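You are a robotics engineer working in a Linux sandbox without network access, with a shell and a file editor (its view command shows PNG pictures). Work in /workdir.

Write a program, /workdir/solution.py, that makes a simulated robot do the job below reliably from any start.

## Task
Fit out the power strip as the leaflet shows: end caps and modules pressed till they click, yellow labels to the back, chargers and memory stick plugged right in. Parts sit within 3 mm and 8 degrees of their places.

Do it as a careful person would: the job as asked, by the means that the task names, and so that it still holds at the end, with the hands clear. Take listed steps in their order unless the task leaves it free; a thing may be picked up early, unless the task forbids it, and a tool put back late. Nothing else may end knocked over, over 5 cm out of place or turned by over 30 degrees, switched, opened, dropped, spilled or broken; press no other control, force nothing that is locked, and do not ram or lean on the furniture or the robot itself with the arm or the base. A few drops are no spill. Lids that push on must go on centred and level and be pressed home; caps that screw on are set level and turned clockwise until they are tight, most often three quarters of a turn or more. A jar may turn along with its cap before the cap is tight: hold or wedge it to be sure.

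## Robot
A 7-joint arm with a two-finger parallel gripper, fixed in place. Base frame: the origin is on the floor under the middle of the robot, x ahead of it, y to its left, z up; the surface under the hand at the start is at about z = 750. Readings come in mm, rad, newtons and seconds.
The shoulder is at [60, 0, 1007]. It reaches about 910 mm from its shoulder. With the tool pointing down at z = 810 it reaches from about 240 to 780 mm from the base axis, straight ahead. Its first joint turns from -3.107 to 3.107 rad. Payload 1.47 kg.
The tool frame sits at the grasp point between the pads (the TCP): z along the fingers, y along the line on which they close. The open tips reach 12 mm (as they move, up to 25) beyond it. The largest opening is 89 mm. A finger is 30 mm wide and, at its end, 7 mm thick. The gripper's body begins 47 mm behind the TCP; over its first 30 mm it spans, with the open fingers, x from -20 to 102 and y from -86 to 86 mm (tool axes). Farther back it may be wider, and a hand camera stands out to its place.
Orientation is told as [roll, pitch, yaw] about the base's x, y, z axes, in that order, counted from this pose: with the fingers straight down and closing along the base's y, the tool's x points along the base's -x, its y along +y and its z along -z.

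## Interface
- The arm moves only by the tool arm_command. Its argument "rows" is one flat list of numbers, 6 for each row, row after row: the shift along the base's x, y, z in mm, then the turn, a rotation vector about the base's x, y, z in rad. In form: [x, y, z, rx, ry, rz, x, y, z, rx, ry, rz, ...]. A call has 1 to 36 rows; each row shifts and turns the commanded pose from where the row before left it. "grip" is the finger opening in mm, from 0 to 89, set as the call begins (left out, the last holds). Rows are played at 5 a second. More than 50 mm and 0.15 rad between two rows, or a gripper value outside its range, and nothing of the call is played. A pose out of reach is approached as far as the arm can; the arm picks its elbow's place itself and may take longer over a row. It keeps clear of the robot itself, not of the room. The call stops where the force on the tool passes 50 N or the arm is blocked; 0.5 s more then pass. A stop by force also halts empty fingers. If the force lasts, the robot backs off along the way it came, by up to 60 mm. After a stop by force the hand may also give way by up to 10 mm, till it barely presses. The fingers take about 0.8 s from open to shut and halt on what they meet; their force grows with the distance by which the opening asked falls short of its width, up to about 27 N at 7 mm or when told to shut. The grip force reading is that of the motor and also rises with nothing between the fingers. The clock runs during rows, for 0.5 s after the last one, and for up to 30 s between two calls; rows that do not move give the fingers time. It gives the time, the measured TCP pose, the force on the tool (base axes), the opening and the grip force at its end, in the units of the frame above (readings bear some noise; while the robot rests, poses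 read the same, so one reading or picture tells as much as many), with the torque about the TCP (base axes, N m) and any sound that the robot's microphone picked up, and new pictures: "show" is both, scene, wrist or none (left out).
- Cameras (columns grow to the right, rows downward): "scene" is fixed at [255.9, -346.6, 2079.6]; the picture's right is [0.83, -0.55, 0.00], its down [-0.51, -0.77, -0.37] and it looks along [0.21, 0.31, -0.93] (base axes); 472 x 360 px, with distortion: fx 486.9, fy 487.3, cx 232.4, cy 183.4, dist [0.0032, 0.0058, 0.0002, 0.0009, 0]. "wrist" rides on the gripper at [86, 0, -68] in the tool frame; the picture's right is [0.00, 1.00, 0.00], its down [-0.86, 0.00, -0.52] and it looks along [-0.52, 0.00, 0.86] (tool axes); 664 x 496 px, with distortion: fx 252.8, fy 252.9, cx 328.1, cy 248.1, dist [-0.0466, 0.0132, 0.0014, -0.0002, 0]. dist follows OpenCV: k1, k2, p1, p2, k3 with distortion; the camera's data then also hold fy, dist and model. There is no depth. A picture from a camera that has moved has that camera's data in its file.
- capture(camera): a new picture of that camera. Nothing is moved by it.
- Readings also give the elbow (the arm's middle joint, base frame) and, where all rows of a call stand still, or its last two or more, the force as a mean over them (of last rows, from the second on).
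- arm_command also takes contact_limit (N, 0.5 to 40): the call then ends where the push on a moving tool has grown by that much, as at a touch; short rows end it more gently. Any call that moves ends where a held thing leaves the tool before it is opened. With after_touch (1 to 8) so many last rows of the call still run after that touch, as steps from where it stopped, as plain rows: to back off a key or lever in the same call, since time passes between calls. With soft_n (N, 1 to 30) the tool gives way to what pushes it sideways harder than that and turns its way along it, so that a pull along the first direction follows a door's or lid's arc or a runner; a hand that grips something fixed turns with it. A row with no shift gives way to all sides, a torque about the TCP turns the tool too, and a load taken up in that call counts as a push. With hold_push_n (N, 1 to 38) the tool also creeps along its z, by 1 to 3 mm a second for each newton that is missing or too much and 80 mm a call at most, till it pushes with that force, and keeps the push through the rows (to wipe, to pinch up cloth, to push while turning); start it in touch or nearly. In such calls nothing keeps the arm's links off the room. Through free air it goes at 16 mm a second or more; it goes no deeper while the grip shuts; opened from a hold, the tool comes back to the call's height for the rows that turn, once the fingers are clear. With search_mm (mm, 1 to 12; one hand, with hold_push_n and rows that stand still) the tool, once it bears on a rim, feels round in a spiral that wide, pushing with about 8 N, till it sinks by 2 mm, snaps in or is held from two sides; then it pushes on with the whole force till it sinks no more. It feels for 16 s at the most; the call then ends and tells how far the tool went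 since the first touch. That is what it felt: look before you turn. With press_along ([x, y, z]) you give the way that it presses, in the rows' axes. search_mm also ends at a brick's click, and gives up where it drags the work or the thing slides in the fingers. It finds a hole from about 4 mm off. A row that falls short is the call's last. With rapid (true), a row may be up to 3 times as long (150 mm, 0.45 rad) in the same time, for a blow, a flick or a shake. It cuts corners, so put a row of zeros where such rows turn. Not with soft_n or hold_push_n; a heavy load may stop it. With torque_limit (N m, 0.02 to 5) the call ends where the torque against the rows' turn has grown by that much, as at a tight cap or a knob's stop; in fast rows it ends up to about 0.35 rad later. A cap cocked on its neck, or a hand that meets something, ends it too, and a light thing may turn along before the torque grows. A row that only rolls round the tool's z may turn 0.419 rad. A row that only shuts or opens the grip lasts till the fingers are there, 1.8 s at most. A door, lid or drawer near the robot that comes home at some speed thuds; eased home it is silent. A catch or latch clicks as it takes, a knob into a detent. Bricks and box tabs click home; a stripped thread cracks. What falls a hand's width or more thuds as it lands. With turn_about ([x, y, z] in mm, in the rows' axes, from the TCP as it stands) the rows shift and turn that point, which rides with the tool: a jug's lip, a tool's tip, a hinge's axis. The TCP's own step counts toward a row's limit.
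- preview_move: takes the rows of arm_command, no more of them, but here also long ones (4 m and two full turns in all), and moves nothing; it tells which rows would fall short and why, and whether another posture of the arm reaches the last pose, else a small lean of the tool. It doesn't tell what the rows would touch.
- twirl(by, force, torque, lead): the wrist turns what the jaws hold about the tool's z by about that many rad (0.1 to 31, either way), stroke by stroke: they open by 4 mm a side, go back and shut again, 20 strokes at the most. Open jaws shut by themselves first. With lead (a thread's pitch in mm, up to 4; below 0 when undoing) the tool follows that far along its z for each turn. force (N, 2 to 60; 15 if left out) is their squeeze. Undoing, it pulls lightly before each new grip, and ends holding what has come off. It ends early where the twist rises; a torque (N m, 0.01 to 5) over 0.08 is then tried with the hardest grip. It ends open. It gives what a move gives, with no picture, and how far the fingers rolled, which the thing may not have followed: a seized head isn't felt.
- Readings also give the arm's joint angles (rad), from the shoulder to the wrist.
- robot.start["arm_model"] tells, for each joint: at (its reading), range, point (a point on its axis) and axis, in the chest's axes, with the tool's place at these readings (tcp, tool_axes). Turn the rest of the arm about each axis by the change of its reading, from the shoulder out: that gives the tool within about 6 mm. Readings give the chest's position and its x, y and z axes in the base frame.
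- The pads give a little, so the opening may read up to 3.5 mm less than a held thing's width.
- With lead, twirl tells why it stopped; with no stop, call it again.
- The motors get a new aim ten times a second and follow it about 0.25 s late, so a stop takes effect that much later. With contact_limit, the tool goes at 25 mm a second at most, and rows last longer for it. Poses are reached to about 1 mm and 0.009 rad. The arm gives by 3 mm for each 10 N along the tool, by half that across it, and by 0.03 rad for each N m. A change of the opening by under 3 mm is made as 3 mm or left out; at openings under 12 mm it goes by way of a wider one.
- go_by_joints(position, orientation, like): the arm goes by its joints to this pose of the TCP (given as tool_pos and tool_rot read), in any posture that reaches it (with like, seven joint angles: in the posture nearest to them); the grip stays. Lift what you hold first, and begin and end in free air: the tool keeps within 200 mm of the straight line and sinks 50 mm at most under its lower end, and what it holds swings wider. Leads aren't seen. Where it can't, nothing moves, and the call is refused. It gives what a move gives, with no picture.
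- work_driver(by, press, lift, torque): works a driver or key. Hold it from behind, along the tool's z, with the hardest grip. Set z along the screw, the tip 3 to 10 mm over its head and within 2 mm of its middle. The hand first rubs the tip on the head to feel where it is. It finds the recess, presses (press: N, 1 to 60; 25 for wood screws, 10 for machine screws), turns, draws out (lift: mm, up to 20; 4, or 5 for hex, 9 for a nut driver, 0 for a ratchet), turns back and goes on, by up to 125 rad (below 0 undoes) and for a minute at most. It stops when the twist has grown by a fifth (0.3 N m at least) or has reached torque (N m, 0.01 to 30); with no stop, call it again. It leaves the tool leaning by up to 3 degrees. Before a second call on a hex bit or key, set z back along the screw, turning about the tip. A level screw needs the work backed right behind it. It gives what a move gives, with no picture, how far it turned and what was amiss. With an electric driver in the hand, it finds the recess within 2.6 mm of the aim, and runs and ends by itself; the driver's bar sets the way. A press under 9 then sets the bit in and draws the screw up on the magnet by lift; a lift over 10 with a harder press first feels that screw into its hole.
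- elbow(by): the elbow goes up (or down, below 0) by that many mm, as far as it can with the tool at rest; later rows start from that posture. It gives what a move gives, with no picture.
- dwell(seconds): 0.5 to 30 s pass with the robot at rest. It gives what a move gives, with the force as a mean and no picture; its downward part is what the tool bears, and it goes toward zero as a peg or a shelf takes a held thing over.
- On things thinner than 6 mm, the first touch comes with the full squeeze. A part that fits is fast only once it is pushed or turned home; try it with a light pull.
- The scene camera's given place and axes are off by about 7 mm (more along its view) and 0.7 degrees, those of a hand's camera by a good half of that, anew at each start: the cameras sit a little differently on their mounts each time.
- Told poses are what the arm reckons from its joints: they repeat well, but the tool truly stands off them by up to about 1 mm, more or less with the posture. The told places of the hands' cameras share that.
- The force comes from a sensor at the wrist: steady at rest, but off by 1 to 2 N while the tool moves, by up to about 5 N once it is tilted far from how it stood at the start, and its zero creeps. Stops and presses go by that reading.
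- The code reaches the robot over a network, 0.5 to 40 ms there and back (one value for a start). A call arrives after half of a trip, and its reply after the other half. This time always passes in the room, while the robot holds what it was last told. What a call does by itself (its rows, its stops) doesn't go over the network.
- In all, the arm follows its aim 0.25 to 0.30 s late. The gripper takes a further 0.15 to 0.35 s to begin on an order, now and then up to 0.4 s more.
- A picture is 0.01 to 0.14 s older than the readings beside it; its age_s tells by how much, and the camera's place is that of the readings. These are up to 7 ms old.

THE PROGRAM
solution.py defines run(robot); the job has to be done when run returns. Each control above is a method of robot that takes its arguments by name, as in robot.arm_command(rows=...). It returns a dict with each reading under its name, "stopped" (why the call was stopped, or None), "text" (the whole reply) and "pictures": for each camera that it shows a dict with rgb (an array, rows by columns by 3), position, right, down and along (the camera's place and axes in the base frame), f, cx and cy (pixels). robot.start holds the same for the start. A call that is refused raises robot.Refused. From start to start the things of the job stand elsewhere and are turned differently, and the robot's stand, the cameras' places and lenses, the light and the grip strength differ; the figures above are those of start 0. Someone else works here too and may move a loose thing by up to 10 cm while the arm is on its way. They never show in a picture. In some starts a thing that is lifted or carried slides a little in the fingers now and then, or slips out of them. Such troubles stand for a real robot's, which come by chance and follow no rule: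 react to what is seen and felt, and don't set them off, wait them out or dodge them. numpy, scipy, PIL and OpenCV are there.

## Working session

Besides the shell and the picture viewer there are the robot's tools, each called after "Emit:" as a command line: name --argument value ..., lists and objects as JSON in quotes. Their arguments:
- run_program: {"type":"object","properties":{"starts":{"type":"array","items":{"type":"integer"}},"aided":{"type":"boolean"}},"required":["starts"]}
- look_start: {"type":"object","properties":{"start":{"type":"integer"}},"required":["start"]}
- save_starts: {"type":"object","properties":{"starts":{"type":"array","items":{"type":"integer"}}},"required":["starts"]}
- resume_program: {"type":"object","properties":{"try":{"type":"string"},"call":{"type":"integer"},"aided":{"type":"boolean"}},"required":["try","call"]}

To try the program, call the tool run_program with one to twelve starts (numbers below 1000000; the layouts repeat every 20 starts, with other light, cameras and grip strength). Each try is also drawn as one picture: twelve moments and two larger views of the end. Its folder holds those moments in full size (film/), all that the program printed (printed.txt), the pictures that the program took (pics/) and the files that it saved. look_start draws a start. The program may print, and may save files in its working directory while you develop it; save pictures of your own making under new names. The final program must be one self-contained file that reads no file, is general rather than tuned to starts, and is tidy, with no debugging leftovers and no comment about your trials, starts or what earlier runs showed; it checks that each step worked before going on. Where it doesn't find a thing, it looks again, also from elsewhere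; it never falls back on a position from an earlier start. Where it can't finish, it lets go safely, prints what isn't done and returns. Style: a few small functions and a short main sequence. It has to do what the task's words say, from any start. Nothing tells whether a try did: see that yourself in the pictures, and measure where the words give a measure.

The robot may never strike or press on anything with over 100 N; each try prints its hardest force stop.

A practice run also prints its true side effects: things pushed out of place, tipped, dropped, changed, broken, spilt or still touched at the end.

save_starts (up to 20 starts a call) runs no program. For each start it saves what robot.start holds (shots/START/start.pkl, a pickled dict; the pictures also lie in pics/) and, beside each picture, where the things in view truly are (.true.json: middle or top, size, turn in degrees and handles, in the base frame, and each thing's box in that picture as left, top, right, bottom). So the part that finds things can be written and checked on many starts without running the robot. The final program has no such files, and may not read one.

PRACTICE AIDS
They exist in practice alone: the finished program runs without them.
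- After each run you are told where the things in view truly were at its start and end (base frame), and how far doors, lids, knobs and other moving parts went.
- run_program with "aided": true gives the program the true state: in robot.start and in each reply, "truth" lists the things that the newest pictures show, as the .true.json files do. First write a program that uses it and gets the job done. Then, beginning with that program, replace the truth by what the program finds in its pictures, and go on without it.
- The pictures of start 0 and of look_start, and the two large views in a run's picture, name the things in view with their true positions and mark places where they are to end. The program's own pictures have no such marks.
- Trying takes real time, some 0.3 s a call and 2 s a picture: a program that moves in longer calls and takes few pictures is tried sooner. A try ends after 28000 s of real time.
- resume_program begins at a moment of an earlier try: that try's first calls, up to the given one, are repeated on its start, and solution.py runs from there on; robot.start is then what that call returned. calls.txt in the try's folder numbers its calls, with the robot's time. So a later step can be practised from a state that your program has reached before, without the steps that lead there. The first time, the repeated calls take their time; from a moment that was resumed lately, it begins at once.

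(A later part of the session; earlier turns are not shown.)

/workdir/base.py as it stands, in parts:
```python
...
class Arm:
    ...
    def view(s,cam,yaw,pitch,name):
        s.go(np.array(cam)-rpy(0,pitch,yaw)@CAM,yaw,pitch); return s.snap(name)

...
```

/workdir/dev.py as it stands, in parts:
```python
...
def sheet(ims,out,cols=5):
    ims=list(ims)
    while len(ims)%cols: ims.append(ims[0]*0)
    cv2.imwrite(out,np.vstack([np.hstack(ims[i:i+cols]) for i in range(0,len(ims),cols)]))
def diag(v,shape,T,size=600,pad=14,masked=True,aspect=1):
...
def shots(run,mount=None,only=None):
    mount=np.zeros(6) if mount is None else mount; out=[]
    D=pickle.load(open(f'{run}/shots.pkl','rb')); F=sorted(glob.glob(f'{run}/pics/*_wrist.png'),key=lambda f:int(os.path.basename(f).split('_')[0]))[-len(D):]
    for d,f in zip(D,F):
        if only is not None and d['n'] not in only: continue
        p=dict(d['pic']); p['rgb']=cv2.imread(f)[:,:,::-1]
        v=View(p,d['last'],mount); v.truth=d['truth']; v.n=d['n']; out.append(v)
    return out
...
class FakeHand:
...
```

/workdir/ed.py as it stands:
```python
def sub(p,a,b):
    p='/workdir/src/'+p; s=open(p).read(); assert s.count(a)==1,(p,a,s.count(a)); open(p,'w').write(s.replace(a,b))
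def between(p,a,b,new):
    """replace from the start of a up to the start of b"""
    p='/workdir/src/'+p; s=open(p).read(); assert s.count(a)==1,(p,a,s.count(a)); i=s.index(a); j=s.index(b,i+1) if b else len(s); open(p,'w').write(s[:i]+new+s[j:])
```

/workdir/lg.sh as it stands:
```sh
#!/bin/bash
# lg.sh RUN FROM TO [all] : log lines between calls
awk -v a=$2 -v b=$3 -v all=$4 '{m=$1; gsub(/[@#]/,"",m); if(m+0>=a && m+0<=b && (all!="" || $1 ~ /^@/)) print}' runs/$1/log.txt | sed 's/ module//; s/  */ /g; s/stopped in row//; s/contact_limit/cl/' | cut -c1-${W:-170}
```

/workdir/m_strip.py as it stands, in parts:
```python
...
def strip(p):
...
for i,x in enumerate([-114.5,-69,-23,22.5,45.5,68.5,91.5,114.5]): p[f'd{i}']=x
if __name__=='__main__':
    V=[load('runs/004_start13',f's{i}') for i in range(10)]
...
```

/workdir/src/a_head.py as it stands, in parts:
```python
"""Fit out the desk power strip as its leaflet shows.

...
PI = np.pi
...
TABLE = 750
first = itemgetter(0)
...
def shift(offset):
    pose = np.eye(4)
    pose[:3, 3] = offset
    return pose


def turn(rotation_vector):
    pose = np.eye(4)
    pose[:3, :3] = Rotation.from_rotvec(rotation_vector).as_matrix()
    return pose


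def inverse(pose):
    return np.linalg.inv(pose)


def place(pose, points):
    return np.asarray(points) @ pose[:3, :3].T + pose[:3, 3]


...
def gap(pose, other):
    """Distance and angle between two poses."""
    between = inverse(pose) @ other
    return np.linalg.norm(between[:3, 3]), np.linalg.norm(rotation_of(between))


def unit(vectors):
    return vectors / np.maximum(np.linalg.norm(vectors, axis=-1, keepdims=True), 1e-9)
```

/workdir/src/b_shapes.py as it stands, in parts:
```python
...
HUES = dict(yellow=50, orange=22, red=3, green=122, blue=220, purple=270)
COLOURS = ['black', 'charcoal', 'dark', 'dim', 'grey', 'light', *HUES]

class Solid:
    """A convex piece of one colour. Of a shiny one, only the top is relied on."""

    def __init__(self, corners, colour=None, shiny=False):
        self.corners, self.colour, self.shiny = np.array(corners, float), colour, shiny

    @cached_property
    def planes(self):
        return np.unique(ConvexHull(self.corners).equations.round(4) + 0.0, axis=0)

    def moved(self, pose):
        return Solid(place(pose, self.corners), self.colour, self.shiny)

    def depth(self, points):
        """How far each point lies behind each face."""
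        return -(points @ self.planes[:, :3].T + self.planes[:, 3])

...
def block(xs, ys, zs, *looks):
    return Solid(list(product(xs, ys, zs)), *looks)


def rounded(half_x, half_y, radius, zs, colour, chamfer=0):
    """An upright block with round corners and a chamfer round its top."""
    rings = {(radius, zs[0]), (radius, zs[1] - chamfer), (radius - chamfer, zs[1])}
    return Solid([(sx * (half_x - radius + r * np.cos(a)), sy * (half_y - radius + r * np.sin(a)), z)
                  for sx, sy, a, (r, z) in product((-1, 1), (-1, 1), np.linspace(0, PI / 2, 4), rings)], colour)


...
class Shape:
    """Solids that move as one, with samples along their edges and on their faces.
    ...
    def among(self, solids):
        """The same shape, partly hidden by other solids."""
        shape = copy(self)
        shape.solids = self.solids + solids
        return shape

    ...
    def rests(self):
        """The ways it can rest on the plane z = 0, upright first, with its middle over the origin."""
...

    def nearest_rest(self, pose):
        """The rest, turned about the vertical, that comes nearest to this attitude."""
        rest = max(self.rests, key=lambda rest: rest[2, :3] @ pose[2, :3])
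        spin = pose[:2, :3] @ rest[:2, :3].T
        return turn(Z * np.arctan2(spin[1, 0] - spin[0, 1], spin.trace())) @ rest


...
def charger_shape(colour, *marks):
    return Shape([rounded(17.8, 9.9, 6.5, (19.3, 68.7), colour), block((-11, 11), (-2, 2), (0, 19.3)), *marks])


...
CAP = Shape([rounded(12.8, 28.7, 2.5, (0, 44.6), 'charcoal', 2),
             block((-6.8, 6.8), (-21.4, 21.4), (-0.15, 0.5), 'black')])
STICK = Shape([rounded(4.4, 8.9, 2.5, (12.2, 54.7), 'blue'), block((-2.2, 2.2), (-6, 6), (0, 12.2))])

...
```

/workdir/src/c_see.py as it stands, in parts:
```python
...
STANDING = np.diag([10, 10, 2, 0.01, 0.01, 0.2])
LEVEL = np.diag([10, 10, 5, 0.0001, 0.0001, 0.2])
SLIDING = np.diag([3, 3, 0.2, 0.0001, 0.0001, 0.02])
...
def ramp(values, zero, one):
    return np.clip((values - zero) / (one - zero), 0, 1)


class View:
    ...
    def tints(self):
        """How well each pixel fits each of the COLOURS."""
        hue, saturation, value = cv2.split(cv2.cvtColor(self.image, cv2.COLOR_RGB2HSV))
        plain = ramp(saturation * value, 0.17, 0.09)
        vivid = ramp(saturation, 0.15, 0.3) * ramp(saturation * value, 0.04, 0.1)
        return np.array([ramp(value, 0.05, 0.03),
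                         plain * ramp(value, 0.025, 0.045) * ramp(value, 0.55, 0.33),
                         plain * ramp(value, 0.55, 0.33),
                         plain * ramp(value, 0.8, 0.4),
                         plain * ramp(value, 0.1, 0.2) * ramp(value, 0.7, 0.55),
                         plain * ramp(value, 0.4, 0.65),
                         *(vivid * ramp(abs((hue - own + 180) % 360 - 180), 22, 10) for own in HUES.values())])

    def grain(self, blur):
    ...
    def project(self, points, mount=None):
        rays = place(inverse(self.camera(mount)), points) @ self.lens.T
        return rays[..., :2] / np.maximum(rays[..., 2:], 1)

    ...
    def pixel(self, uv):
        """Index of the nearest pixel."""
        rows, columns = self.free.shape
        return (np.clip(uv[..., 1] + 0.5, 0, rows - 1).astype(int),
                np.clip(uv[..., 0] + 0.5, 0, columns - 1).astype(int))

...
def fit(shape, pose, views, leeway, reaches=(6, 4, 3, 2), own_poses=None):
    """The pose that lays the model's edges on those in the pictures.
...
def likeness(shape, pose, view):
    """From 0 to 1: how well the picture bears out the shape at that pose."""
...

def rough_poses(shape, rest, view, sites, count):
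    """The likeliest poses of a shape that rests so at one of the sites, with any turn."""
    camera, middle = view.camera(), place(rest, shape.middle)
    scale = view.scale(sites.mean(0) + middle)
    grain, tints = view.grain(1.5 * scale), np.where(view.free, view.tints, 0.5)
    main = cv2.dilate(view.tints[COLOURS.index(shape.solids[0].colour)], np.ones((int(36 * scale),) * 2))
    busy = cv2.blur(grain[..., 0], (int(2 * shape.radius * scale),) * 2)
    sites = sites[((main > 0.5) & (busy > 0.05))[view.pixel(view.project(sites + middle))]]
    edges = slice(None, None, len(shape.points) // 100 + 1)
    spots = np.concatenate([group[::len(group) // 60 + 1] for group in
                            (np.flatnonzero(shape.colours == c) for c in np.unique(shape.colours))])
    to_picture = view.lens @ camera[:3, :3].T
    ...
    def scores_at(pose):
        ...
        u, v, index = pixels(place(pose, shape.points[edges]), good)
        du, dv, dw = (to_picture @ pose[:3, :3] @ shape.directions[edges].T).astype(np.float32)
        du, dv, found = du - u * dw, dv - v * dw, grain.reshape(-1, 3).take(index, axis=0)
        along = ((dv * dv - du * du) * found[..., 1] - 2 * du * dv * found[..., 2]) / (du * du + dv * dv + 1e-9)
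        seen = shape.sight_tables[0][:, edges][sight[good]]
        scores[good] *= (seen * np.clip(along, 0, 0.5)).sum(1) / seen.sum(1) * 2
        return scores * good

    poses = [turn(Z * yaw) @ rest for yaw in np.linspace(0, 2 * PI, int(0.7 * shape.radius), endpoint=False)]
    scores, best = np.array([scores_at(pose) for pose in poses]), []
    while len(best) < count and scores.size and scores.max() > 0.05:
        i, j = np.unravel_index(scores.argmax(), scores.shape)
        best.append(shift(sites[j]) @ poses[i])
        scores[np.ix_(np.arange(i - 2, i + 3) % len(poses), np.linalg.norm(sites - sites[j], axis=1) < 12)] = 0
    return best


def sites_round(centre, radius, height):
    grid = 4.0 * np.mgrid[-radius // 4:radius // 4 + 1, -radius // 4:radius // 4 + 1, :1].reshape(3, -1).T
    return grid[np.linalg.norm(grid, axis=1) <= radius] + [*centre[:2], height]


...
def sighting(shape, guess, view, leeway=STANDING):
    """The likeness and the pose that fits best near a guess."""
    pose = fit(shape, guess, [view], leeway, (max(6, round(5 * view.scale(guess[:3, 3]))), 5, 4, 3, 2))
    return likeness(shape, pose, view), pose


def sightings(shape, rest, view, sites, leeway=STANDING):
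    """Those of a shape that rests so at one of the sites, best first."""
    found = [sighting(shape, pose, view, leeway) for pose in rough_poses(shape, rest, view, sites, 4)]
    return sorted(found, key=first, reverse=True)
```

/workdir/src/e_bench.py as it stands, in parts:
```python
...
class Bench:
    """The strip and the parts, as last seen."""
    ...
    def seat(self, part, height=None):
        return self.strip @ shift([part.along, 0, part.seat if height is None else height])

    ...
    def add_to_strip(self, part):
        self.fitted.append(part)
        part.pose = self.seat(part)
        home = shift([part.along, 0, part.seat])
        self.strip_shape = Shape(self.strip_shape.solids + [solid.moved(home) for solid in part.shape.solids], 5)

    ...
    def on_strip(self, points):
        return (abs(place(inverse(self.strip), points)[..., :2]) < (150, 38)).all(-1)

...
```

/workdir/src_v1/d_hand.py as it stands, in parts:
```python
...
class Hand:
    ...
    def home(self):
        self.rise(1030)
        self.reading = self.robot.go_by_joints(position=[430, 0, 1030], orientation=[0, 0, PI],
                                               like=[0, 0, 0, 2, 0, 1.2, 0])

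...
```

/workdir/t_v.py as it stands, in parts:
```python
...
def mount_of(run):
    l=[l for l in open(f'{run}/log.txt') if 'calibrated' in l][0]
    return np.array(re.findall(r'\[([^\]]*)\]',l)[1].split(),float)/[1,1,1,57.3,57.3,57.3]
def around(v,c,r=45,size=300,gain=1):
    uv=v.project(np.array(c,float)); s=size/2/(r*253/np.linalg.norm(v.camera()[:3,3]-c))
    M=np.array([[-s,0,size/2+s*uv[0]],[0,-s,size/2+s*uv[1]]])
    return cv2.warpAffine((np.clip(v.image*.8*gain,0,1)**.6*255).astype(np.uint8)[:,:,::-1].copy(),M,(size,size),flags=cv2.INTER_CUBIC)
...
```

```bash
cd /workdir && grep -h -o 'out of reach.*' runs/013_start*/log.txt | cut -c1-220 | sort | uniq -c; ./lg.sh 013_start59 131 179 | head -5; ./lg.sh 013_start41 39 135 | grep  'left end cap' | head -14;  ./lg.sh 013_start42 378 402 | grep 'white ch'; ./lg.sh 013_start46 402 415 | grep blank;  ./lg.sh 013_start47 134 150 | grep switch; ./lg.sh 013_start47 253 268 | grep orange; ./lg.sh 013_start42 228 254 | grep orange; ./lg.sh 013_start59 250 268 all | grep -v 'found [^o]' | tail -9
```

```text
      1 out of reach, approached as far as the arm can: row 1 (row 1: joint 5 at its end (1 is at the shoulder); short by 10.0 mm and 0.0 rad)']
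      1 out of reach, approached as far as the arm can: row 1 (row 1: the arm would meet the robot's body; short by 24.0 mm and 0.0 rad)"]
      1 out of reach, approached as far as the arm can: row 1 (row 1: the arm would meet the robot's body; short by 9.0 mm and 0.0 rad)"]
      1 out of reach, approached as far as the arm can: row 3 (row 3: joint 5, 6, 7 at its end (1 is at the shoulder); short by 14.0 mm and 0.0 rad)']
      1 out of reach, approached as far as the arm can: row 3 (row 3: joint 5, 6, 7 at its end (1 is at the shoulder); short by 17.0 mm and 0.0 rad)']
      1 out of reach, approached as far as the arm can: row 5 (row 5: joint 5, 6, 7 at its end (1 is at the shoulder); short by 22.0 mm and 0.0 rad)']
@137 not at its place left end cap 0.57 at [ 380.8 -330.1 772.9] yaw -46 tilt 0 ERR [-2.2 0.9 0.9] dyaw -0.0 ttilt 180
@137 close left end cap 0.57 at [ 382.9 -331.3 774.1] yaw -46 tilt 1 ERR [-0.1 -0.3 2.1] dyaw 0.4 ttilt 180
@137 grasp left end cap seat w 57 tcp [-5.8 0. 51.05] z [-0. 0. -1.] x [ 1. -0. -0.]
@144 held left end cap 0.79 at [522.4 188.9 838.4] yaw -90 tilt 1 ERR [ 0.4 -0.1 0.4] dyaw -0.1 ttilt 179 moved [-0.57 0.03 0.55] [ 0.02 0.7 -0.04]
@144 track strip 0.98 0.98 [0.01 1.21 0.09] 0.67
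@39 DROPPED left end cap approach | [-38. -50. 22.] tilt 89 dyaw 0
@39 TROUBLE left end cap it slipped out of the fingers
@51 found left end cap 0.62 at [561.4 222.9 777.4] yaw -14 tilt 0 ERR [-8.6 -6.1 4.4] dyaw 76.1 ttilt 89
@53 close left end cap 0.75 at [567.4 230.9 775.4] yaw -12 tilt 0 ERR [-2.6 1.9 2.4] dyaw 77.5 ttilt 89
@55 not at its place left end cap 0.58 at [567.4 230.9 775.4] yaw -12 tilt 0 ERR [-2.6 1.9 2.4] dyaw 77.5 ttilt 89
@55 close left end cap 0.77 at [569. 229.3 770.6] yaw -12 tilt 90 ERR [-1. 0.3 -2.4] dyaw 77.6 ttilt 89
@55 grasp left end cap [458. 272.28 762.8 ] w 57 tcp [-21.85 0. 22.5 ] z [ 1. 0. -0.] x [-0. 0. -1.]
@64 held left end cap 0.13 at [439.7 259.2 796.8] yaw -146 tilt 90 ERR [-0.3 0.2 -4.2] dyaw 76.1 ttilt 89 moved [-0.31 0.26 1.8 ] [-0.03 0.1 0.06]
@73 close left end cap 0.97 at [439.7 259.3 761.7] yaw -145 tilt 90 ERR [-0.3 0.3 -1.3] dyaw -179.5 ttilt 90
@73 grasp left end cap [439.65 259.74 750.15] w 57 tcp [-13.72 0. 46.62] z [ 0.5 0. -0.87] x [-0.87 0. -0.5 ]
@81 held left end cap 0.87 at [440. 259.2 806.4] yaw -146 tilt 0 ERR [-1. -0.8 -0.6] dyaw -179.7 ttilt 180 moved [0.56 0.04 0.7 ] [-0.01 -0.3 0. ]
@88 close left end cap 0.72 at [440.6 260.8 774.2] yaw -146 tilt 0 ERR [-0.4 0.8 2.2] dyaw -179.6 ttilt 180
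@88 grasp left end cap seat w 57 tcp [-5.8 0. 47.05] z [ 0. 0. -1.] x [-1. 0. -0.]
@95 held left end cap 0.71 at [620.5 192. 839.9] yaw -90 tilt 0 ERR [-0.5 0. 0.9] dyaw 180.0 ttilt 180 moved [-0.15 0.16 0.55] [-0.01 -0.06 -0. ]
@378 DROPPED white charger approach | [ 4. -74. 11.] tilt 78 dyaw 0
@378 TROUBLE white charger it slipped out of the fingers
@390 found white charger 0.47 at [802.3 287.5 762.9] yaw -12 tilt 90 ERR [356.3 185.5 1.9] dyaw 77.9 ttilt 78
@390 TROUBLE white charger there is no way to take hold of it
@401 found white charger 0.47 at [451.3 108.9 761.7] yaw -132 tilt 90 ERR [5.3 6.9 0.7] dyaw -41.8 ttilt 78
@401 TROUBLE white charger there is no way to take hold of it
@401 GAVE UP white charger
@402 DROPPED blank approach | [-145. -163. 11.] tilt 85 dyaw -71
@402 TROUBLE blank it slipped out of the fingers
@414 found blank 0.5 at [513.3 -40.3 773.7] yaw -90 tilt 85 ERR [ 155.3 -192.3 13.7] dyaw 72.4 ttilt 85
@414 TROUBLE blank there is no way to take hold of it
@134 DROPPED switch approach | [ 12. -127. 23.] tilt 85 dyaw 43
@134 TROUBLE switch it slipped out of the fingers
@146 found switch 0.4 at [729. -93.4 775.4] yaw -7 tilt 85 ERR [ 336. -183.4 3.4] dyaw 40.1 ttilt 85
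@149 not at its place switch 0.01 at [729. -93.4 775.4] yaw -7 tilt 85 ERR [ 336. -183.4 3.4] dyaw 40.1 ttilt 85
@149 TROUBLE switch it is not where it was
@253 DROPPED orange socket approach | [ 13. -93. 21.] tilt 180 dyaw 7
@253 TROUBLE orange socket it slipped out of the fingers
@265 found orange socket 0.65 at [585.3 392.9 771.7] yaw -81 tilt 0 ERR [158.3 394.9 1.7] dyaw 2.2 ttilt 180
@267 not at its place orange socket 0.0 at [585.3 392.9 771.7] yaw -81 tilt 0 ERR [158.3 394.9 1.7] dyaw 2.2 ttilt 180
@267 TROUBLE orange socket it is not where it was
@228 DROPPED orange socket approach | [ -47. -128. 23.] tilt 85 dyaw -97
@228 TROUBLE orange socket it slipped out of the fingers
@240 found orange socket 0.65 at [563.4 456. 772. ] yaw -85 tilt 0 ERR [171.4 349. -0. ] dyaw 101.6 ttilt 85
@242 not at its place orange socket 0.0 at [563.4 456. 772. ] yaw -85 tilt 0 ERR [171.4 349. -0. ] dyaw 101.6 ttilt 85
@242 TROUBLE orange socket it is not where it was
@254 TROUBLE orange socket it can't be found
@254 GAVE UP orange socket
 #263 t661 p[520.8, 56.9, 894.9] r[0.007, 0.0, -1.567] F[-1.1, -0.6, 0.1] op 88.8 
@264 not at its place orange socket 0.64 at [520.5 56. 810.9] yaw -90 tilt 0 ERR [ 2.5 -4. 7.9] dyaw 0.1 ttilt 8
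@264 close orange socket 0.64 at [515. 62.7 810.8] yaw -90 tilt 0 ERR [-3. 2.7 7.8] dyaw 0.4 ttilt 8
@264 grasp orange socket seat w 45 tcp [ 0.1 0. 54. ] z [ 0. 0. -1.] x [-1. 0. -0.]
 #265 t695 p[515.4, 62.3, 894.9] r[0.009, 0.0, -1.569] F[-0.6, -0.7, 0.2] op 54.8 {'grip': 55.0} 
 #266 t698 p[514.4, 62.4, 845.8] r[0.009, 0.0, -1.569] F[-0.8, -0.6, 0.2] op 54.8 {'cl': 5} 
 #267 t700 p[517.0, 62.6, 852.8] r[0.014, 0.0, -1.569] F[-0.7, -0.5, 0.4] op 0.0 {'grip': 0.0} [' 3: the held thing left the tool']
@267 TROUBLE orange socket  3: the held thing left the tool; the commanded pose is now the measured one
 #268 t702 p[517.3, 62.6, 950.9] r[0.016, 0.002, -1.569] F[-0.8, -0.5, 0.2] op 0.0 
```

```bash
cd /workdir && cp -r src src_v2 && python - <<'EOF'
from ed import *
sub('c_see.py','''def rough_poses(shape, rest, view, sites, count):
    """The likeliest poses of a shape that rests so at one of the sites, with any turn."""
    camera, middle = view.camera(), place(rest, shape.middle)
''','''def rough_poses(shape, rests, view, sites, count):
    """The likeliest poses of a shape that rests in one of these ways at one of the sites, with any turn."""
    camera, middle = view.camera(), place(rests[0], shape.middle)
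''')
between('c_see.py',"    poses = [turn(Z * yaw) @ rest for yaw in","def sites_round",'''    yaws = np.linspace(0, 2 * PI, int(0.7 * shape.radius), endpoint=False)
    poses = np.array([turn(Z * yaw) @ rest for rest in rests for yaw in yaws])
    scores, best = np.array([scores_at(pose) for pose in poses]), []
    while len(best) < count and scores.size and scores.max() > 0.05:
        i, j = np.unravel_index(scores.argmax(), scores.shape)
        best.append(shift(sites[j]) @ poses[i])
        alike = np.linalg.norm((poses - poses[i])[:, :3, :3], axis=(1, 2)) * shape.radius < 30
        scores[np.ix_(alike, np.linalg.norm(sites - sites[j], axis=1) < 12)] = 0
    return best


''')
sub('c_see.py',"for pose in rough_poses(shape, rest, view, sites, 4)]","for pose in rough_poses(shape, [rest], view, sites, 4)]")
EOF
cat > t_drop.py <<'EOF'
from t_v import *
import dev
def events():
    out=[]
    for run in sorted(glob.glob('runs/013_start*')+glob.glob('runs/01[4-9]_start*')):
        if not os.path.exists(run+'/log.txt'): continue
        L=open(run+'/log.txt').read().split('\n'); home=[]; pos=None
        for l in L:
            m=re.match(r'@(\d+) (calibrated|strip [\d.]+) \[([^\]]*)\]',l)
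            if m: pos=np.array(m[3].split(),float)
            m=re.match(r'@(\d+) HOME (.*)',l)
            if m: home.append(m[2].strip())
            m=re.match(r'@(\d+) DROPPED (.*?) +(hover|approach|tray) \| \[([^\]]*)\] tilt (\S+)',l)
            if m: out.append(dict(run=run,n=int(m[1]),name=m[2].strip(),mode=m[3],rel=np.array(m[4].split(),float),tilt=int(m[5]),home=list(home),pos=pos))
    return out
def setup(e):
    m=mount_of(e['run']); V=shots(e['run'],m,range(e['n']-4,e['n']+1)); b=Bench(FakeHand(m)); P={p.name:p for p in b.parts}
    st=[t for v in V for t in v.truth if t['name']=='power strip'][0]
    b.strip=shift([*st['centre'][:2],e['pos'][2]])@turn(Z*np.radians(st['yaw']))
    for h in e['home']: b.add_to_strip(P[h])
    b.strip=fit(b.strip_shape,b.strip,V,SLIDING); b.views=V; p=P[e['name']]
    for h in e['home']: P[h].pose=b.seat(P[h])
    return b,p,place(b.strip,e['rel']+[p.along,0,0])
if __name__=='__main__':
    E=events(); ims=[]
    for i,e in enumerate(E):
        b,p,c=setup(e); im=around(b.views[-1],c,60,200); cv2.putText(im,f"{i} {e['name'][:7]} {e['tilt']}",(2,14),0,.5,(0,0,255),1); ims.append(im)
    sheet(ims,'v/a.png',7)
EOF
export OMP_NUM_THREADS=1 OPENBLAS_NUM_THREADS=1; python t_drop.py
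```

```text
(no output)
```

View /workdir/v/a.png

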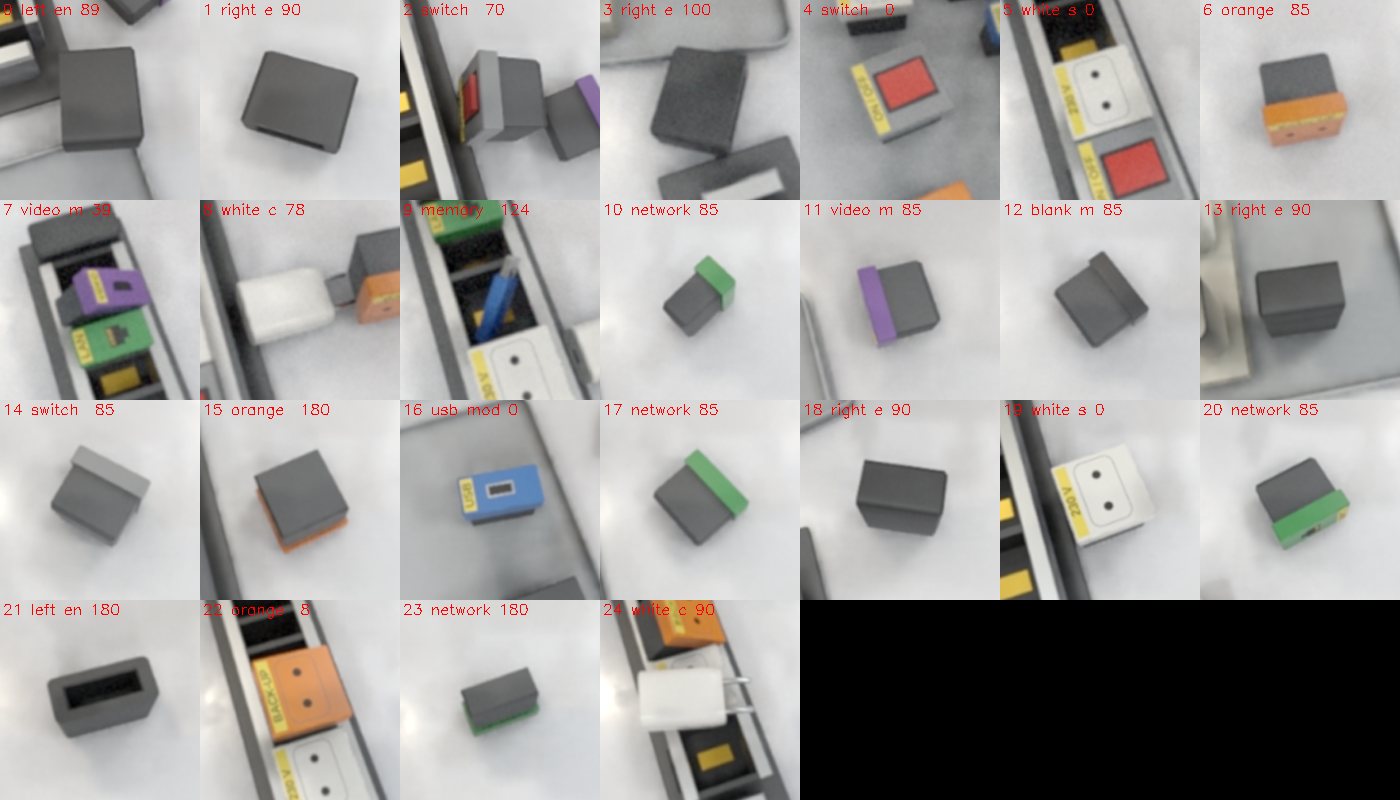

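```bash
cd /workdir && python - <<'EOF'
from ed import *
between('b_shapes.py',"    @cached_property\n    def rests(self):","    def nearest_rest",'''    def laid(self, down):
        """Its pose on the plane z = 0, with that side down and its middle over the origin."""
        pose = turn(Rotation.align_vectors([-Z], [down])[0].as_rotvec()) @ shift(-self.middle)
        return shift(-Z * place(pose, self.corners)[:, 2].min()) @ pose

    @cached_property
    def rests(self):
        """The ways it can rest on a table, upright first."""
        hull = Solid(self.corners)
        return [self.laid(hull.planes[np.argmax(hull.planes[:, :3] @ down / hull.depth(self.middle)), :3])
                for down in (-Z, X, -X, Y, -Y, Z)]

    @cached_property
    def leans(self):
        """Ways to lean on something, between those."""
        return [self.laid(down) for down in product((-1, 0, 1), repeat=3) if np.count_nonzero(down) > 1]

''')
sub('c_see.py',"LEVEL = np","TUMBLED = np.diag([10, 10, 10, 0.2, 0.2, 0.2])\nLEVEL = np")
EOF
cat > t_seek.py <<'EOF'
from t_drop import *
def in_sight(b,part,pose):
    near=(abs(place(inverse(b.strip),place(pose,part.shape.middle))[:2])<(190,80)).all()
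    return part.shape.among([s.moved(inverse(pose)@b.strip) for s in b.strip_shape.solids] if near else [])
def sunk(b,part,pose):
    pts=place(inverse(b.strip)@pose,part.shape.points)
    return max(max(s.depth(pts).min(1).max() for s in b.strip_shape.solids),-pts[:,2].min())
def seek(b,part,near,views):
    sites=sites_round(near,180,TABLE+2); on=b.on_strip(sites); shape=part.shape; out=[]
    layers=np.vstack([sites[on]+Z*h for h in (10,30,50)]); off=sites[~on]
    close=off[(abs(place(inverse(b.strip),off)[:,:2])<(190,80)).all(1)]
    for view in views:
        for tag,rests,S,k in (('R',shape.rests,np.vstack([off,layers]),5),('L',shape.leans,np.vstack([close,layers]),4)):
            if not len(S): continue
            for pose in rough_poses(shape,rests,view,S,k):
                s1,pose=sighting(shape,pose,view,np.diag([10,10,5,.2,.2,.2]))
                if s1<.3: continue
                best=[]
                ray=unit(place(pose,shape.middle)-view.camera()[:3,3])
                for d in (0,-10,10):
                    g=shift(ray*d)@pose; sh=in_sight(b,part,g); g=fit(sh,g,views,TUMBLED,(5,4,3,2)); sh=in_sight(b,part,g)
                    L=[likeness(sh,g,v) for v in views]; best.append((np.mean(sorted(L)[-3:]),g,s1,tag+str(d),sunk(b,part,g)))
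                out.append(max(best,key=first))
    return sorted(out,key=first,reverse=True)
if __name__=='__main__':
    E=events()
    for i in map(int,sys.argv[1:]):
        e=E[i]; b,p,c=setup(e); t0=time.time(); near=place(b.views[0].camera(),[0,0,0])*[1,1,0]+[-60,0,0]
        R=seek(b,p,near,b.views); s=f"{i} {p.name[:8]} t{e['tilt']} {time.time()-t0:.0f}s:"; seen=[]
        for sc,g,s1,tag,sk in R:
            if any(gap(g,h)[1]<.2 and gap(g,h)[0]<6 for h in seen): continue
            seen.append(g)
            if len(seen)>3: break
            s+=f" | {sc:.2f} {tag} e{np.linalg.norm(place(g,p.shape.middle)-c):.0f} t{np.degrees(np.arccos(np.clip(g[2,2],-1,1))):.0f} k{sk:.0f}"
        print(s,flush=True)
EOF
export OMP_NUM_THREADS=1 OPENBLAS_NUM_THREADS=1; (python t_seek.py $(seq 0 2 24) > v/c1.txt &  python t_seek.py $(seq 1 2 24) > v/c2.txt; wait); cat v/c1.txt v/c2.txt | sort -n
```

```text
0 left end t89 14s: | 0.99 L-10 e1 t89 k-1 | 0.98 R-10 e1 t90 k-2 | 0.81 R0 e1 t89 k-2
1 right en t90 9s: | 0.95 R10 e2 t89 k0 | 0.95 R0 e2 t88 k0 | 0.89 R10 e1 t90 k-0
2 switch m t70 23s: | 0.78 R0 e1 t71 k0 | 0.62 R-10 e1 t71 k1 | 0.62 R10 e87 t178 k12
3 right en t100 11s: | 0.86 R10 e1 t79 k0 | 0.86 R10 e1 t79 k0 | 0.85 R0 e1 t99 k-1
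4 switch m t0 10s: | 0.58 R0 e2 t1 k-3 | 0.44 R0 e177 t166 k12 | 0.42 R10 e117 t85 k21
5 white so t0 26s: | 0.90 R10 e137 t174 k4 | 0.82 R10 e1 t0 k-0 | 0.69 R10 e46 t176 k2
6 orange s t85 8s: | 0.90 R-10 e2 t85 k1 | 0.88 R-10 e2 t85 k1 | 0.87 R-10 e2 t86 k0
7 video mo t39 7s: | 0.79 R10 e51 t179 k8 | 0.79 R10 e51 t179 k8 | 0.78 L0 e2 t40 k2
8 white ch t78 25s: | 0.82 R-10 e20 t103 k3 | 0.82 R0 e20 t103 k3 | 0.76 R0 e1 t77 k3
9 memory s t124 5s: | 0.57 R0 e23 t174 k0 | 0.56 L-10 e12 t135 k-2 | 0.52 L-10 e7 t81 k3
10 network  t85 2s: | 0.82 R-10 e2 t86 k0 | 0.82 R-10 e2 t86 k0 | 0.33 R0 e2 t169 k-1
11 video mo t85 2s: | 0.83 R0 e2 t86 k1 | 0.80 R0 e2 t86 k1 | 0.60 R10 e8 t92 k13
12 blank mo t85 12s: | 0.56 R10 e166 t179 k3 | 0.53 R10 e166 t180 k2 | 0.51 R0 e172 t170 k2
13 right en t90 7s: | 0.96 R10 e3 t90 k-3 | 0.95 R10 e3 t90 k-3 | 0.85 R0 e2 t88 k-3
14 switch m t85 20s: | 0.81 R-10 e1 t86 k0 | 0.79 R10 e1 t86 k0 | 0.79 R-10 e1 t86 k0
15 orange s t180 5s: | 0.83 R-10 e2 t179 k1 | 0.83 R-10 e2 t179 k1 | 0.83 R-10 e2 t179 k0
16 usb modu t0 1s: | 0.87 R-10 e1 t0 k-4 | 0.42 R0 e1 t2 k-3 | 0.38 R0 e8 t1 k-3
17 network  t85 2s: | 0.83 R10 e1 t87 k1 | 0.83 R10 e1 t87 k1 | 0.40 R10 e20 t76 k27
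18 right en t90 11s: | 0.91 R-10 e2 t90 k1 | 0.91 R0 e2 t90 k1 | 0.88 R-10 e2 t90 k0
19 white so t0 27s: | 0.83 R-10 e1 t1 k1 | 0.62 R10 e66 t174 k4 | 0.62 R10 e66 t174 k4
20 network  t85 2s: | 0.91 R10 e1 t87 k-0 | 0.88 R10 e1 t87 k-0 | 0.44 R10 e8 t171 k8
21 left end t180 12s: | 0.55 R0 e3 t179 k3 | 0.55 R10 e3 t179 k3 | 0.41 R10 e11 t4 k11
22 orange s t8 9s: | 0.83 R0 e101 t179 k2 | 0.82 R0 e75 t177 k2 | 0.81 R0 e3 t10 k1
23 network  t180 2s: | 0.64 R10 e4 t178 k4 | 0.63 R0 e4 t178 k4 | 0.37 R10 e7 t93 k10
24 white ch t90 25s: | 0.78 R0 e22 t92 k2 | 0.76 R0 e22 t93 k2 | 0.76 R-10 e5 t87 k3
```

```bash
cd /workdir && cat > t_a.py <<'EOF'
from t_drop import *
E=events(); ims=[]
for i in (8,24,9,21):
    b,p,c=setup(E[i])
    for v in b.views[1:]: ims.append(around(v,c,45,330,1.0))
sheet(ims,'v/a.png',4)
EOF
export OMP_NUM_THREADS=1 OPENBLAS_NUM_THREADS=1; python t_a.py; cat t_survey.py
```

```text
from dev import *
import dev
dev.LOG=lambda *a:None
for s in map(int,sys.argv[1:]):
    t0=time.time(); m=np.zeros(6); V=shots(f'runs/008_start{s}',m); b=Bench(FakeHand(m)); b.views=V
    tr={(t['name'],tuple(t['centre'])):t for v in V for t in v.truth if 'size' in t}
    T=tpose([t for t in tr.values() if t['name']=='power strip'][0]); S=b.strip_shape
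    own=[(v,sightings(S,S.rests[0],v,sites_round(T[:3,3],30,750),UNCALIBRATED)) for v in V]; own=[(v,f[0][1]) for v,f in own if f and f[0][0]>.6]
    b.strip=fit(S,T,[o[0] for o in own],np.diag([.3,.3,.3,1e-4,1e-4,.005]),(6,4,3,2,2),own_poses=[o[1] for o in own])
    sc={}; dev.LOG=lambda *a:sc.__setitem__(a[1],a[2])
    b.find_parts(); out=[]
    for p in b.parts:
        if p.pose is None: out.append(p.name[:7]+':NONE'); continue
        e=min(np.linalg.norm(p.middle-t['centre']) for t in tr.values() if t['name'] in p.name)
        out.append(f'{p.name[:7]}:{sc[p.name]:.2f}/{e:.0f}')
    t1=time.time(); pl=[]
    print(s,' '.join(out),round(t1-t0),'spots',len(b.work_spots(b.parts[7])))
    for p in b.parts if os.environ.get('PLAN') else []:
        try:
            g,goal,seat=plan(b,p); t=p.pose@g.tool; top=p.shape.corners[:,2].max()
            pl.append(f"{p.name[:5]}:{'S' if seat else goal[:2,3].round()} w{g.width} l{np.degrees(np.arccos(-t[2,2])):.0f} x{g.tool[0,3]:.0f} d{top-g.tool[2,3]+tip_reach(g.width):.0f}")
        except Trouble as e: pl.append(p.name[:5]+':FAIL')
        b.add_to_strip(p)
    if pl: print('    ',' | '.join(pl),round(time.time()-t1))
```

View /workdir/v/a.png

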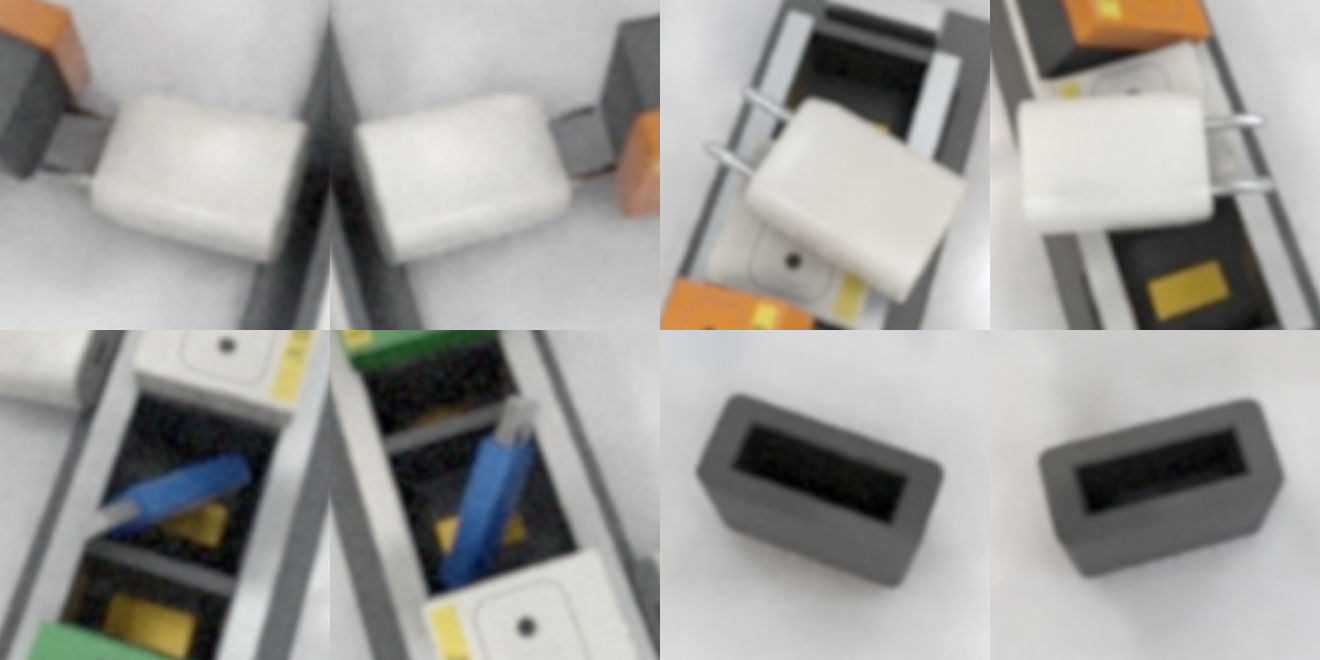

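```bash
cd /workdir && export OMP_NUM_THREADS=1 OPENBLAS_NUM_THREADS=1; python - <<'EOF'
from ed import *
sub('b_shapes.py',"'grey', 'light', *HUES]","'grey', 'light', 'metal', *HUES]")
sub('b_shapes.py',"""    return Shape([rounded(17.8, 9.9, 6.5, (19.3, 68.7), colour), block((-11, 11), (-2, 2), (0, 19.3)), *marks])""",
"""    pins = [block((x - 1.7, x + 1.7), (-1.7, 1.7), (0, 19.3), 'metal') for x in (-9.5, 9.5)]
    return Shape([rounded(17.8, 9.9, 6.5, (19.3, 68.7), colour), *pins, *marks])""")
sub('b_shapes.py',"block((-2.2, 2.2), (-6, 6), (0, 12.2))])","block((-2.2, 2.2), (-6, 6), (0, 12.2), 'metal')])")
sub('c_see.py',"""                         plain * ramp(value, 0.4, 0.65),
""","""                         plain * ramp(value, 0.4, 0.65),
                         plain,
""")
EOF
(python t_survey.py 0 2 4 6 > v/c1.txt; python t_seek.py 8 9 >> v/c1.txt) & (python t_survey.py 1 3 5 8 > v/c2.txt;  python t_seek.py 24 >> v/c2.txt); wait; cat v/c1.txt v/c2.txt | sed 's/^\([0-9]*\) left.*\(video m\)/\1 \2/'; grep -h 'found.*\(charger\|stick\)' runs/011_start[0-4]/log.txt | awk '$1=="@23"{printf "%s %s  ",$3,$5}'
cat > t_a.py <<'EOF'
from t_drop import *
for run in glob.glob('runs/013_start*')+glob.glob('runs/011_start[0-5]'):
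    if not os.path.exists(run+'/log.txt'): continue
    o={'top':[],'cav':[]}
    for v in shots(run,mount_of(run),range(0,140)):
        for t in v.truth:
            if t['name']=='end cap' and (t['tilt']<5 or t['tilt']>175):
                c=np.array(t['centre'])+[0,0,22]
                if np.linalg.norm(c-v.camera()[:3,3])<220:
                    P=place(shift(c)@turn(Z*np.radians(t['yaw'])),list(product((-3,0,3),(-15,-7,0,7,15),(0,)))); px=v.pixel(v.project(P))
                    if v.free[px].all(): o['cav' if t['tilt']>90 else 'top'].append(np.median(v.image[px].max(1)))
    print(run[5:],{k:np.percentile(x,[0,50,100]).round(3).tolist() for k,x in o.items() if x})
EOF
python t_a.py
```

```text
0 video m:0.86/1 blank m:0.77/1 white c:0.78/1 black c:0.73/1 memory :0.63/2 22 spots 32
2 video m:0.85/0 blank m:0.78/1 white c:0.79/1 black c:0.71/2 memory :0.61/2 21 spots 8
4 video m:0.70/1 blank m:0.74/1 white c:0.71/1 black c:0.71/1 memory :0.60/1 21 spots 15
6 video m:0.74/1 blank m:0.63/1 white c:0.83/1 black c:0.76/1 memory :0.74/1 32 spots 12
8 white ch t78 34s: | 0.52 R-10 e68 t96 k7 | 0.49 R0 e51 t95 k4 | 0.43 L0 e69 t92 k12
9 memory s t124 6s: | 0.53 R10 e35 t177 k11 | 0.50 R-10 e52 t94 k4 | 0.44 L10 e23 t138 k4
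1 video m:0.95/2 blank m:0.68/1 white c:0.76/1 black c:0.71/2 memory :0.63/1 23 spots 34
3 video m:0.69/1 blank m:0.76/1 white c:0.85/1 black c:0.79/1 memory :0.67/1 22 spots 12
5 video m:0.72/1 blank m:0.63/1 white c:0.79/1 black c:0.73/1 memory :0.73/1 29 spots 19
8 video m:0.70/1 blank m:0.69/1 white c:0.81/1 black c:0.74/1 memory :0.57/0 23 spots 21
24 white ch t90 35s: | 0.71 L10 e5 t94 k4 | 0.44 R0 e51 t92 k4 | 0.40 R-10 e63 t93 k3
white 0.87  black 0.81  memory 0.7  white 0.77  black 0.74  memory 0.74  white 0.79  black 0.74  memory 0.72  white 0.65  memory 0.63  black 0.55  013_start47 {'top': [0.219, 0.249, 0.415]}
013_start59 {'top': [0.23, 0.256, 0.282], 'cav': [0.013, 0.017, 0.111]}
013_start41 {'top': [0.222, 0.226, 0.231], 'cav': [0.012, 0.014, 0.086]}
013_start46 {'top': [0.183, 0.222, 0.283]}
013_start57 {'top': [0.169, 0.212, 0.232], 'cav': [0.003, 0.005, 0.215]}
013_start42 {'top': [0.176, 0.243, 0.329]}
011_start3 {'top': [0.204, 0.244, 0.312]}
011_start1 {'top': [0.193, 0.23, 0.27]}
011_start5 {'top': [0.157, 0.229, 0.314]}
011_start4 {'top': [0.219, 0.272, 0.351]}
011_start0 {'top': [0.199, 0.28, 0.325]}
011_start2 {'top': [0.19, 0.25, 0.292]}
```

```bash
cd /workdir && export OMP_NUM_THREADS=1 OPENBLAS_NUM_THREADS=1; cat > t_a.py <<'EOF'
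from t_seek import *
E=events(); ims=[]
for i in (21,23):
    b,p,c=setup(E[i]); R=seek(b,p,c,b.views[1:]); g=R[0][1]
    for v in b.views[1:]: ims.append(diag(v,p.shape,g,330,8)); print(likeness(p.shape,g,v))
sheet(ims,'v/a.png',4)
EOF
python t_a.py
```

```text
0.7262862345590853
0.6361546616150803
0.6832385341999899
0.610850317771309
```

View /workdir/v/a.png

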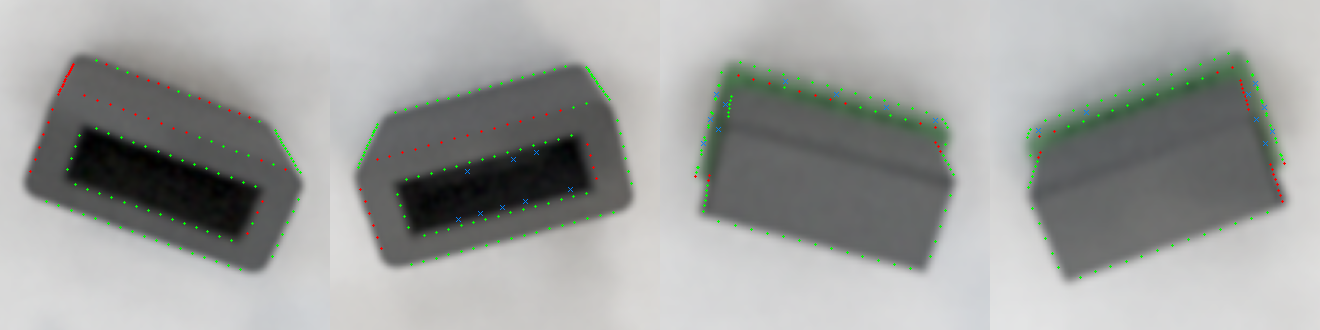

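```bash
cd /workdir && export OMP_NUM_THREADS=1 OPENBLAS_NUM_THREADS=1; python - <<'EOF'
from ed import *
sub('c_see.py',"ramp(value, 0.05, 0.03),","ramp(value, 0.1, 0.05),")
EOF
cat > t_a.py <<'EOF'
from t_seek import *
E=events()
b,p,c=setup(E[21]); R=seek(b,p,c,b.views[1:2]); g=R[0][1]
for hx,hy in product((4.9,5.3,5.8,6.3),(19.7,20.2,20.8)):
    S=Shape([CAP.solids[0],block((-hx,hx),(-hy,hy),(-.15,.5),'black')]); T=fit(S,g,b.views,TUMBLED,(4,3,2,2))
    print(hx,hy,np.round([likeness(S,T,v) for v in b.views],2),place(T,S.middle)-c)
EOF
python t_a.py
```

```text
4.9 19.7 [0.65 0.22 0.52] [-1.67 -0.57 -3.03]
4.9 20.2 [0.64 0.27 0.52] [-1.67 -0.72 -3.44]
4.9 20.8 [0.64 0.28 0.55] [-1.58 -0.69 -3.37]
5.3 19.7 [0.7  0.37 0.59] [-1.67 -0.34 -2.97]
5.3 20.2 [0.74 0.37 0.61] [-1.68 -0.44 -3.24]
5.3 20.8 [0.73 0.38 0.64] [-1.59 -0.41 -3.17]
5.8 19.7 [0.7  0.4  0.58] [-1.74 -0.41 -3.45]
5.8 20.2 [0.71 0.4  0.6 ] [-1.7  -0.43 -3.49]
5.8 20.8 [0.72 0.4  0.63] [-1.62 -0.47 -3.63]
6.3 19.7 [0.49 0.63 0.6 ] [-1.59 -0.17 -2.86]
6.3 20.2 [0.5  0.62 0.6 ] [-1.58 -0.19 -2.92]
6.3 20.8 [0.48 0.68 0.62] [-1.43 -0.18 -2.88]
```

```bash
cd /workdir && export OMP_NUM_THREADS=1 OPENBLAS_NUM_THREADS=1; cat > t_a.py <<'EOF'
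from t_seek import *
E=events()
b,p,c=setup(E[21]); R=seek(b,p,c,b.views[1:2]); g=R[0][1]
for hx,hy in product((5.3,5.8,6.3,6.8),(20.2,20.8,21.4)):
    S=Shape([CAP.solids[0],block((-hx,hx),(-hy,hy),(-.15,.5),'black')]); F=[sighting(S,g,v,np.diag([5,5,10,.01,.01,.1])) for v in b.views]
    print(hx,hy,np.round([f[0] for f in F],2),*[(place(f[1],S.middle)-c).round(1) for f in F])
EOF
python t_a.py; grep calibrated runs/013_start*/log.txt | cut -c1-200
```

```text
5.3 20.2 [0.83 0.57 0.68] [ 0.5 -1.9 -0.5] [-0.  -1.7  0.8] [-1.2  0.7  0.2]
5.3 20.8 [0.82 0.58 0.69] [ 0.4 -1.9 -0.6] [-0.1 -1.5  0.4] [-1.2  0.5 -0.3]
5.3 21.4 [0.78 0.55 0.64] [ 0.2 -1.9 -0.6] [-0.1 -1.5  0.4] [-1.2  0.5 -0.2]
5.8 20.2 [0.97 0.67 0.73] [ 0.7 -1.9 -0.3] [-0.  -1.7  0.9] [-1.1  0.7  0.3]
5.8 20.8 [0.96 0.69 0.72] [ 0.5 -1.9 -0.4] [-0.1 -1.6  0.5] [-1.2  0.6 -0.1]
5.8 21.4 [0.93 0.64 0.67] [ 0.3 -1.9 -0.5] [-0.1 -1.5  0.4] [-1.2  0.6 -0. ]
6.3 20.2 [1.   0.86 0.84] [ 0.8 -1.9 -0.2] [ 0.  -1.8  1.2] [-1.1  1.   0.7]
6.3 20.8 [0.99 0.86 0.85] [ 0.5 -1.9 -0.5] [-0.  -1.6  0.6] [-1.2  0.8 -0. ]
6.3 21.4 [0.96 0.83 0.79] [ 0.2 -1.9 -0.5] [-0.1 -1.6  0.6] [-1.1  0.8  0.1]
6.8 20.2 [1.   0.86 0.77] [-0.  -2.  -1.3] [-0.1 -1.6  0.5] [-1.1  0.7  0.1]
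6.8 20.8 [1.   0.87 0.78] [-0.2 -2.  -1.5] [-0.1 -1.4  0.1] [-1.2  0.6 -0.3]
6.8 21.4 [0.96 0.85 0.73] [-0.3 -2.  -1.4] [-0.1 -1.4 -0.1] [-1.2  0.6 -0.3]
runs/013_start41/log.txt:@22 calibrated [620.01  60.63 750.61] [ 1.5   0.7  -7.85 -0.12  0.34 -0.38] [0.93, 0.95, 0.93, 0.96, 0.98]
runs/013_start42/log.txt:@22 calibrated [520.08  59.77 749.67] [ 1.84  0.49 -6.95 -0.07  0.61  0.29] [0.86, 0.93, 0.95, 0.97, 0.96]
runs/013_start46/log.txt:@22 calibrated [520.09 109.6  749.67] [-2.21 -0.12 -0.37  0.33 -0.3   0.14] [0.86, 0.97, 0.9, 0.96, 0.86]
runs/013_start47/log.txt:@22 calibrated [519.98  10.5  749.5 ] [-2.43  0.41  8.26 -0.11  0.34 -0.07] [0.9, 0.9, 0.86, 0.97, 0.97]
runs/013_start57/log.txt:@22 calibrated [520.02  60.74 749.99] [-2.03  0.92  6.99 -0.11 -0.05  0.33] [0.91, 0.94, 0.9, 0.97, 0.97]
runs/013_start59/log.txt:@22 calibrated [520.74  58.97 749.88] [-3.95  1.88  2.04 -0.09  0.15  0.12] [0.97, 0.96, 0.89, 0.82, 0.83]
```

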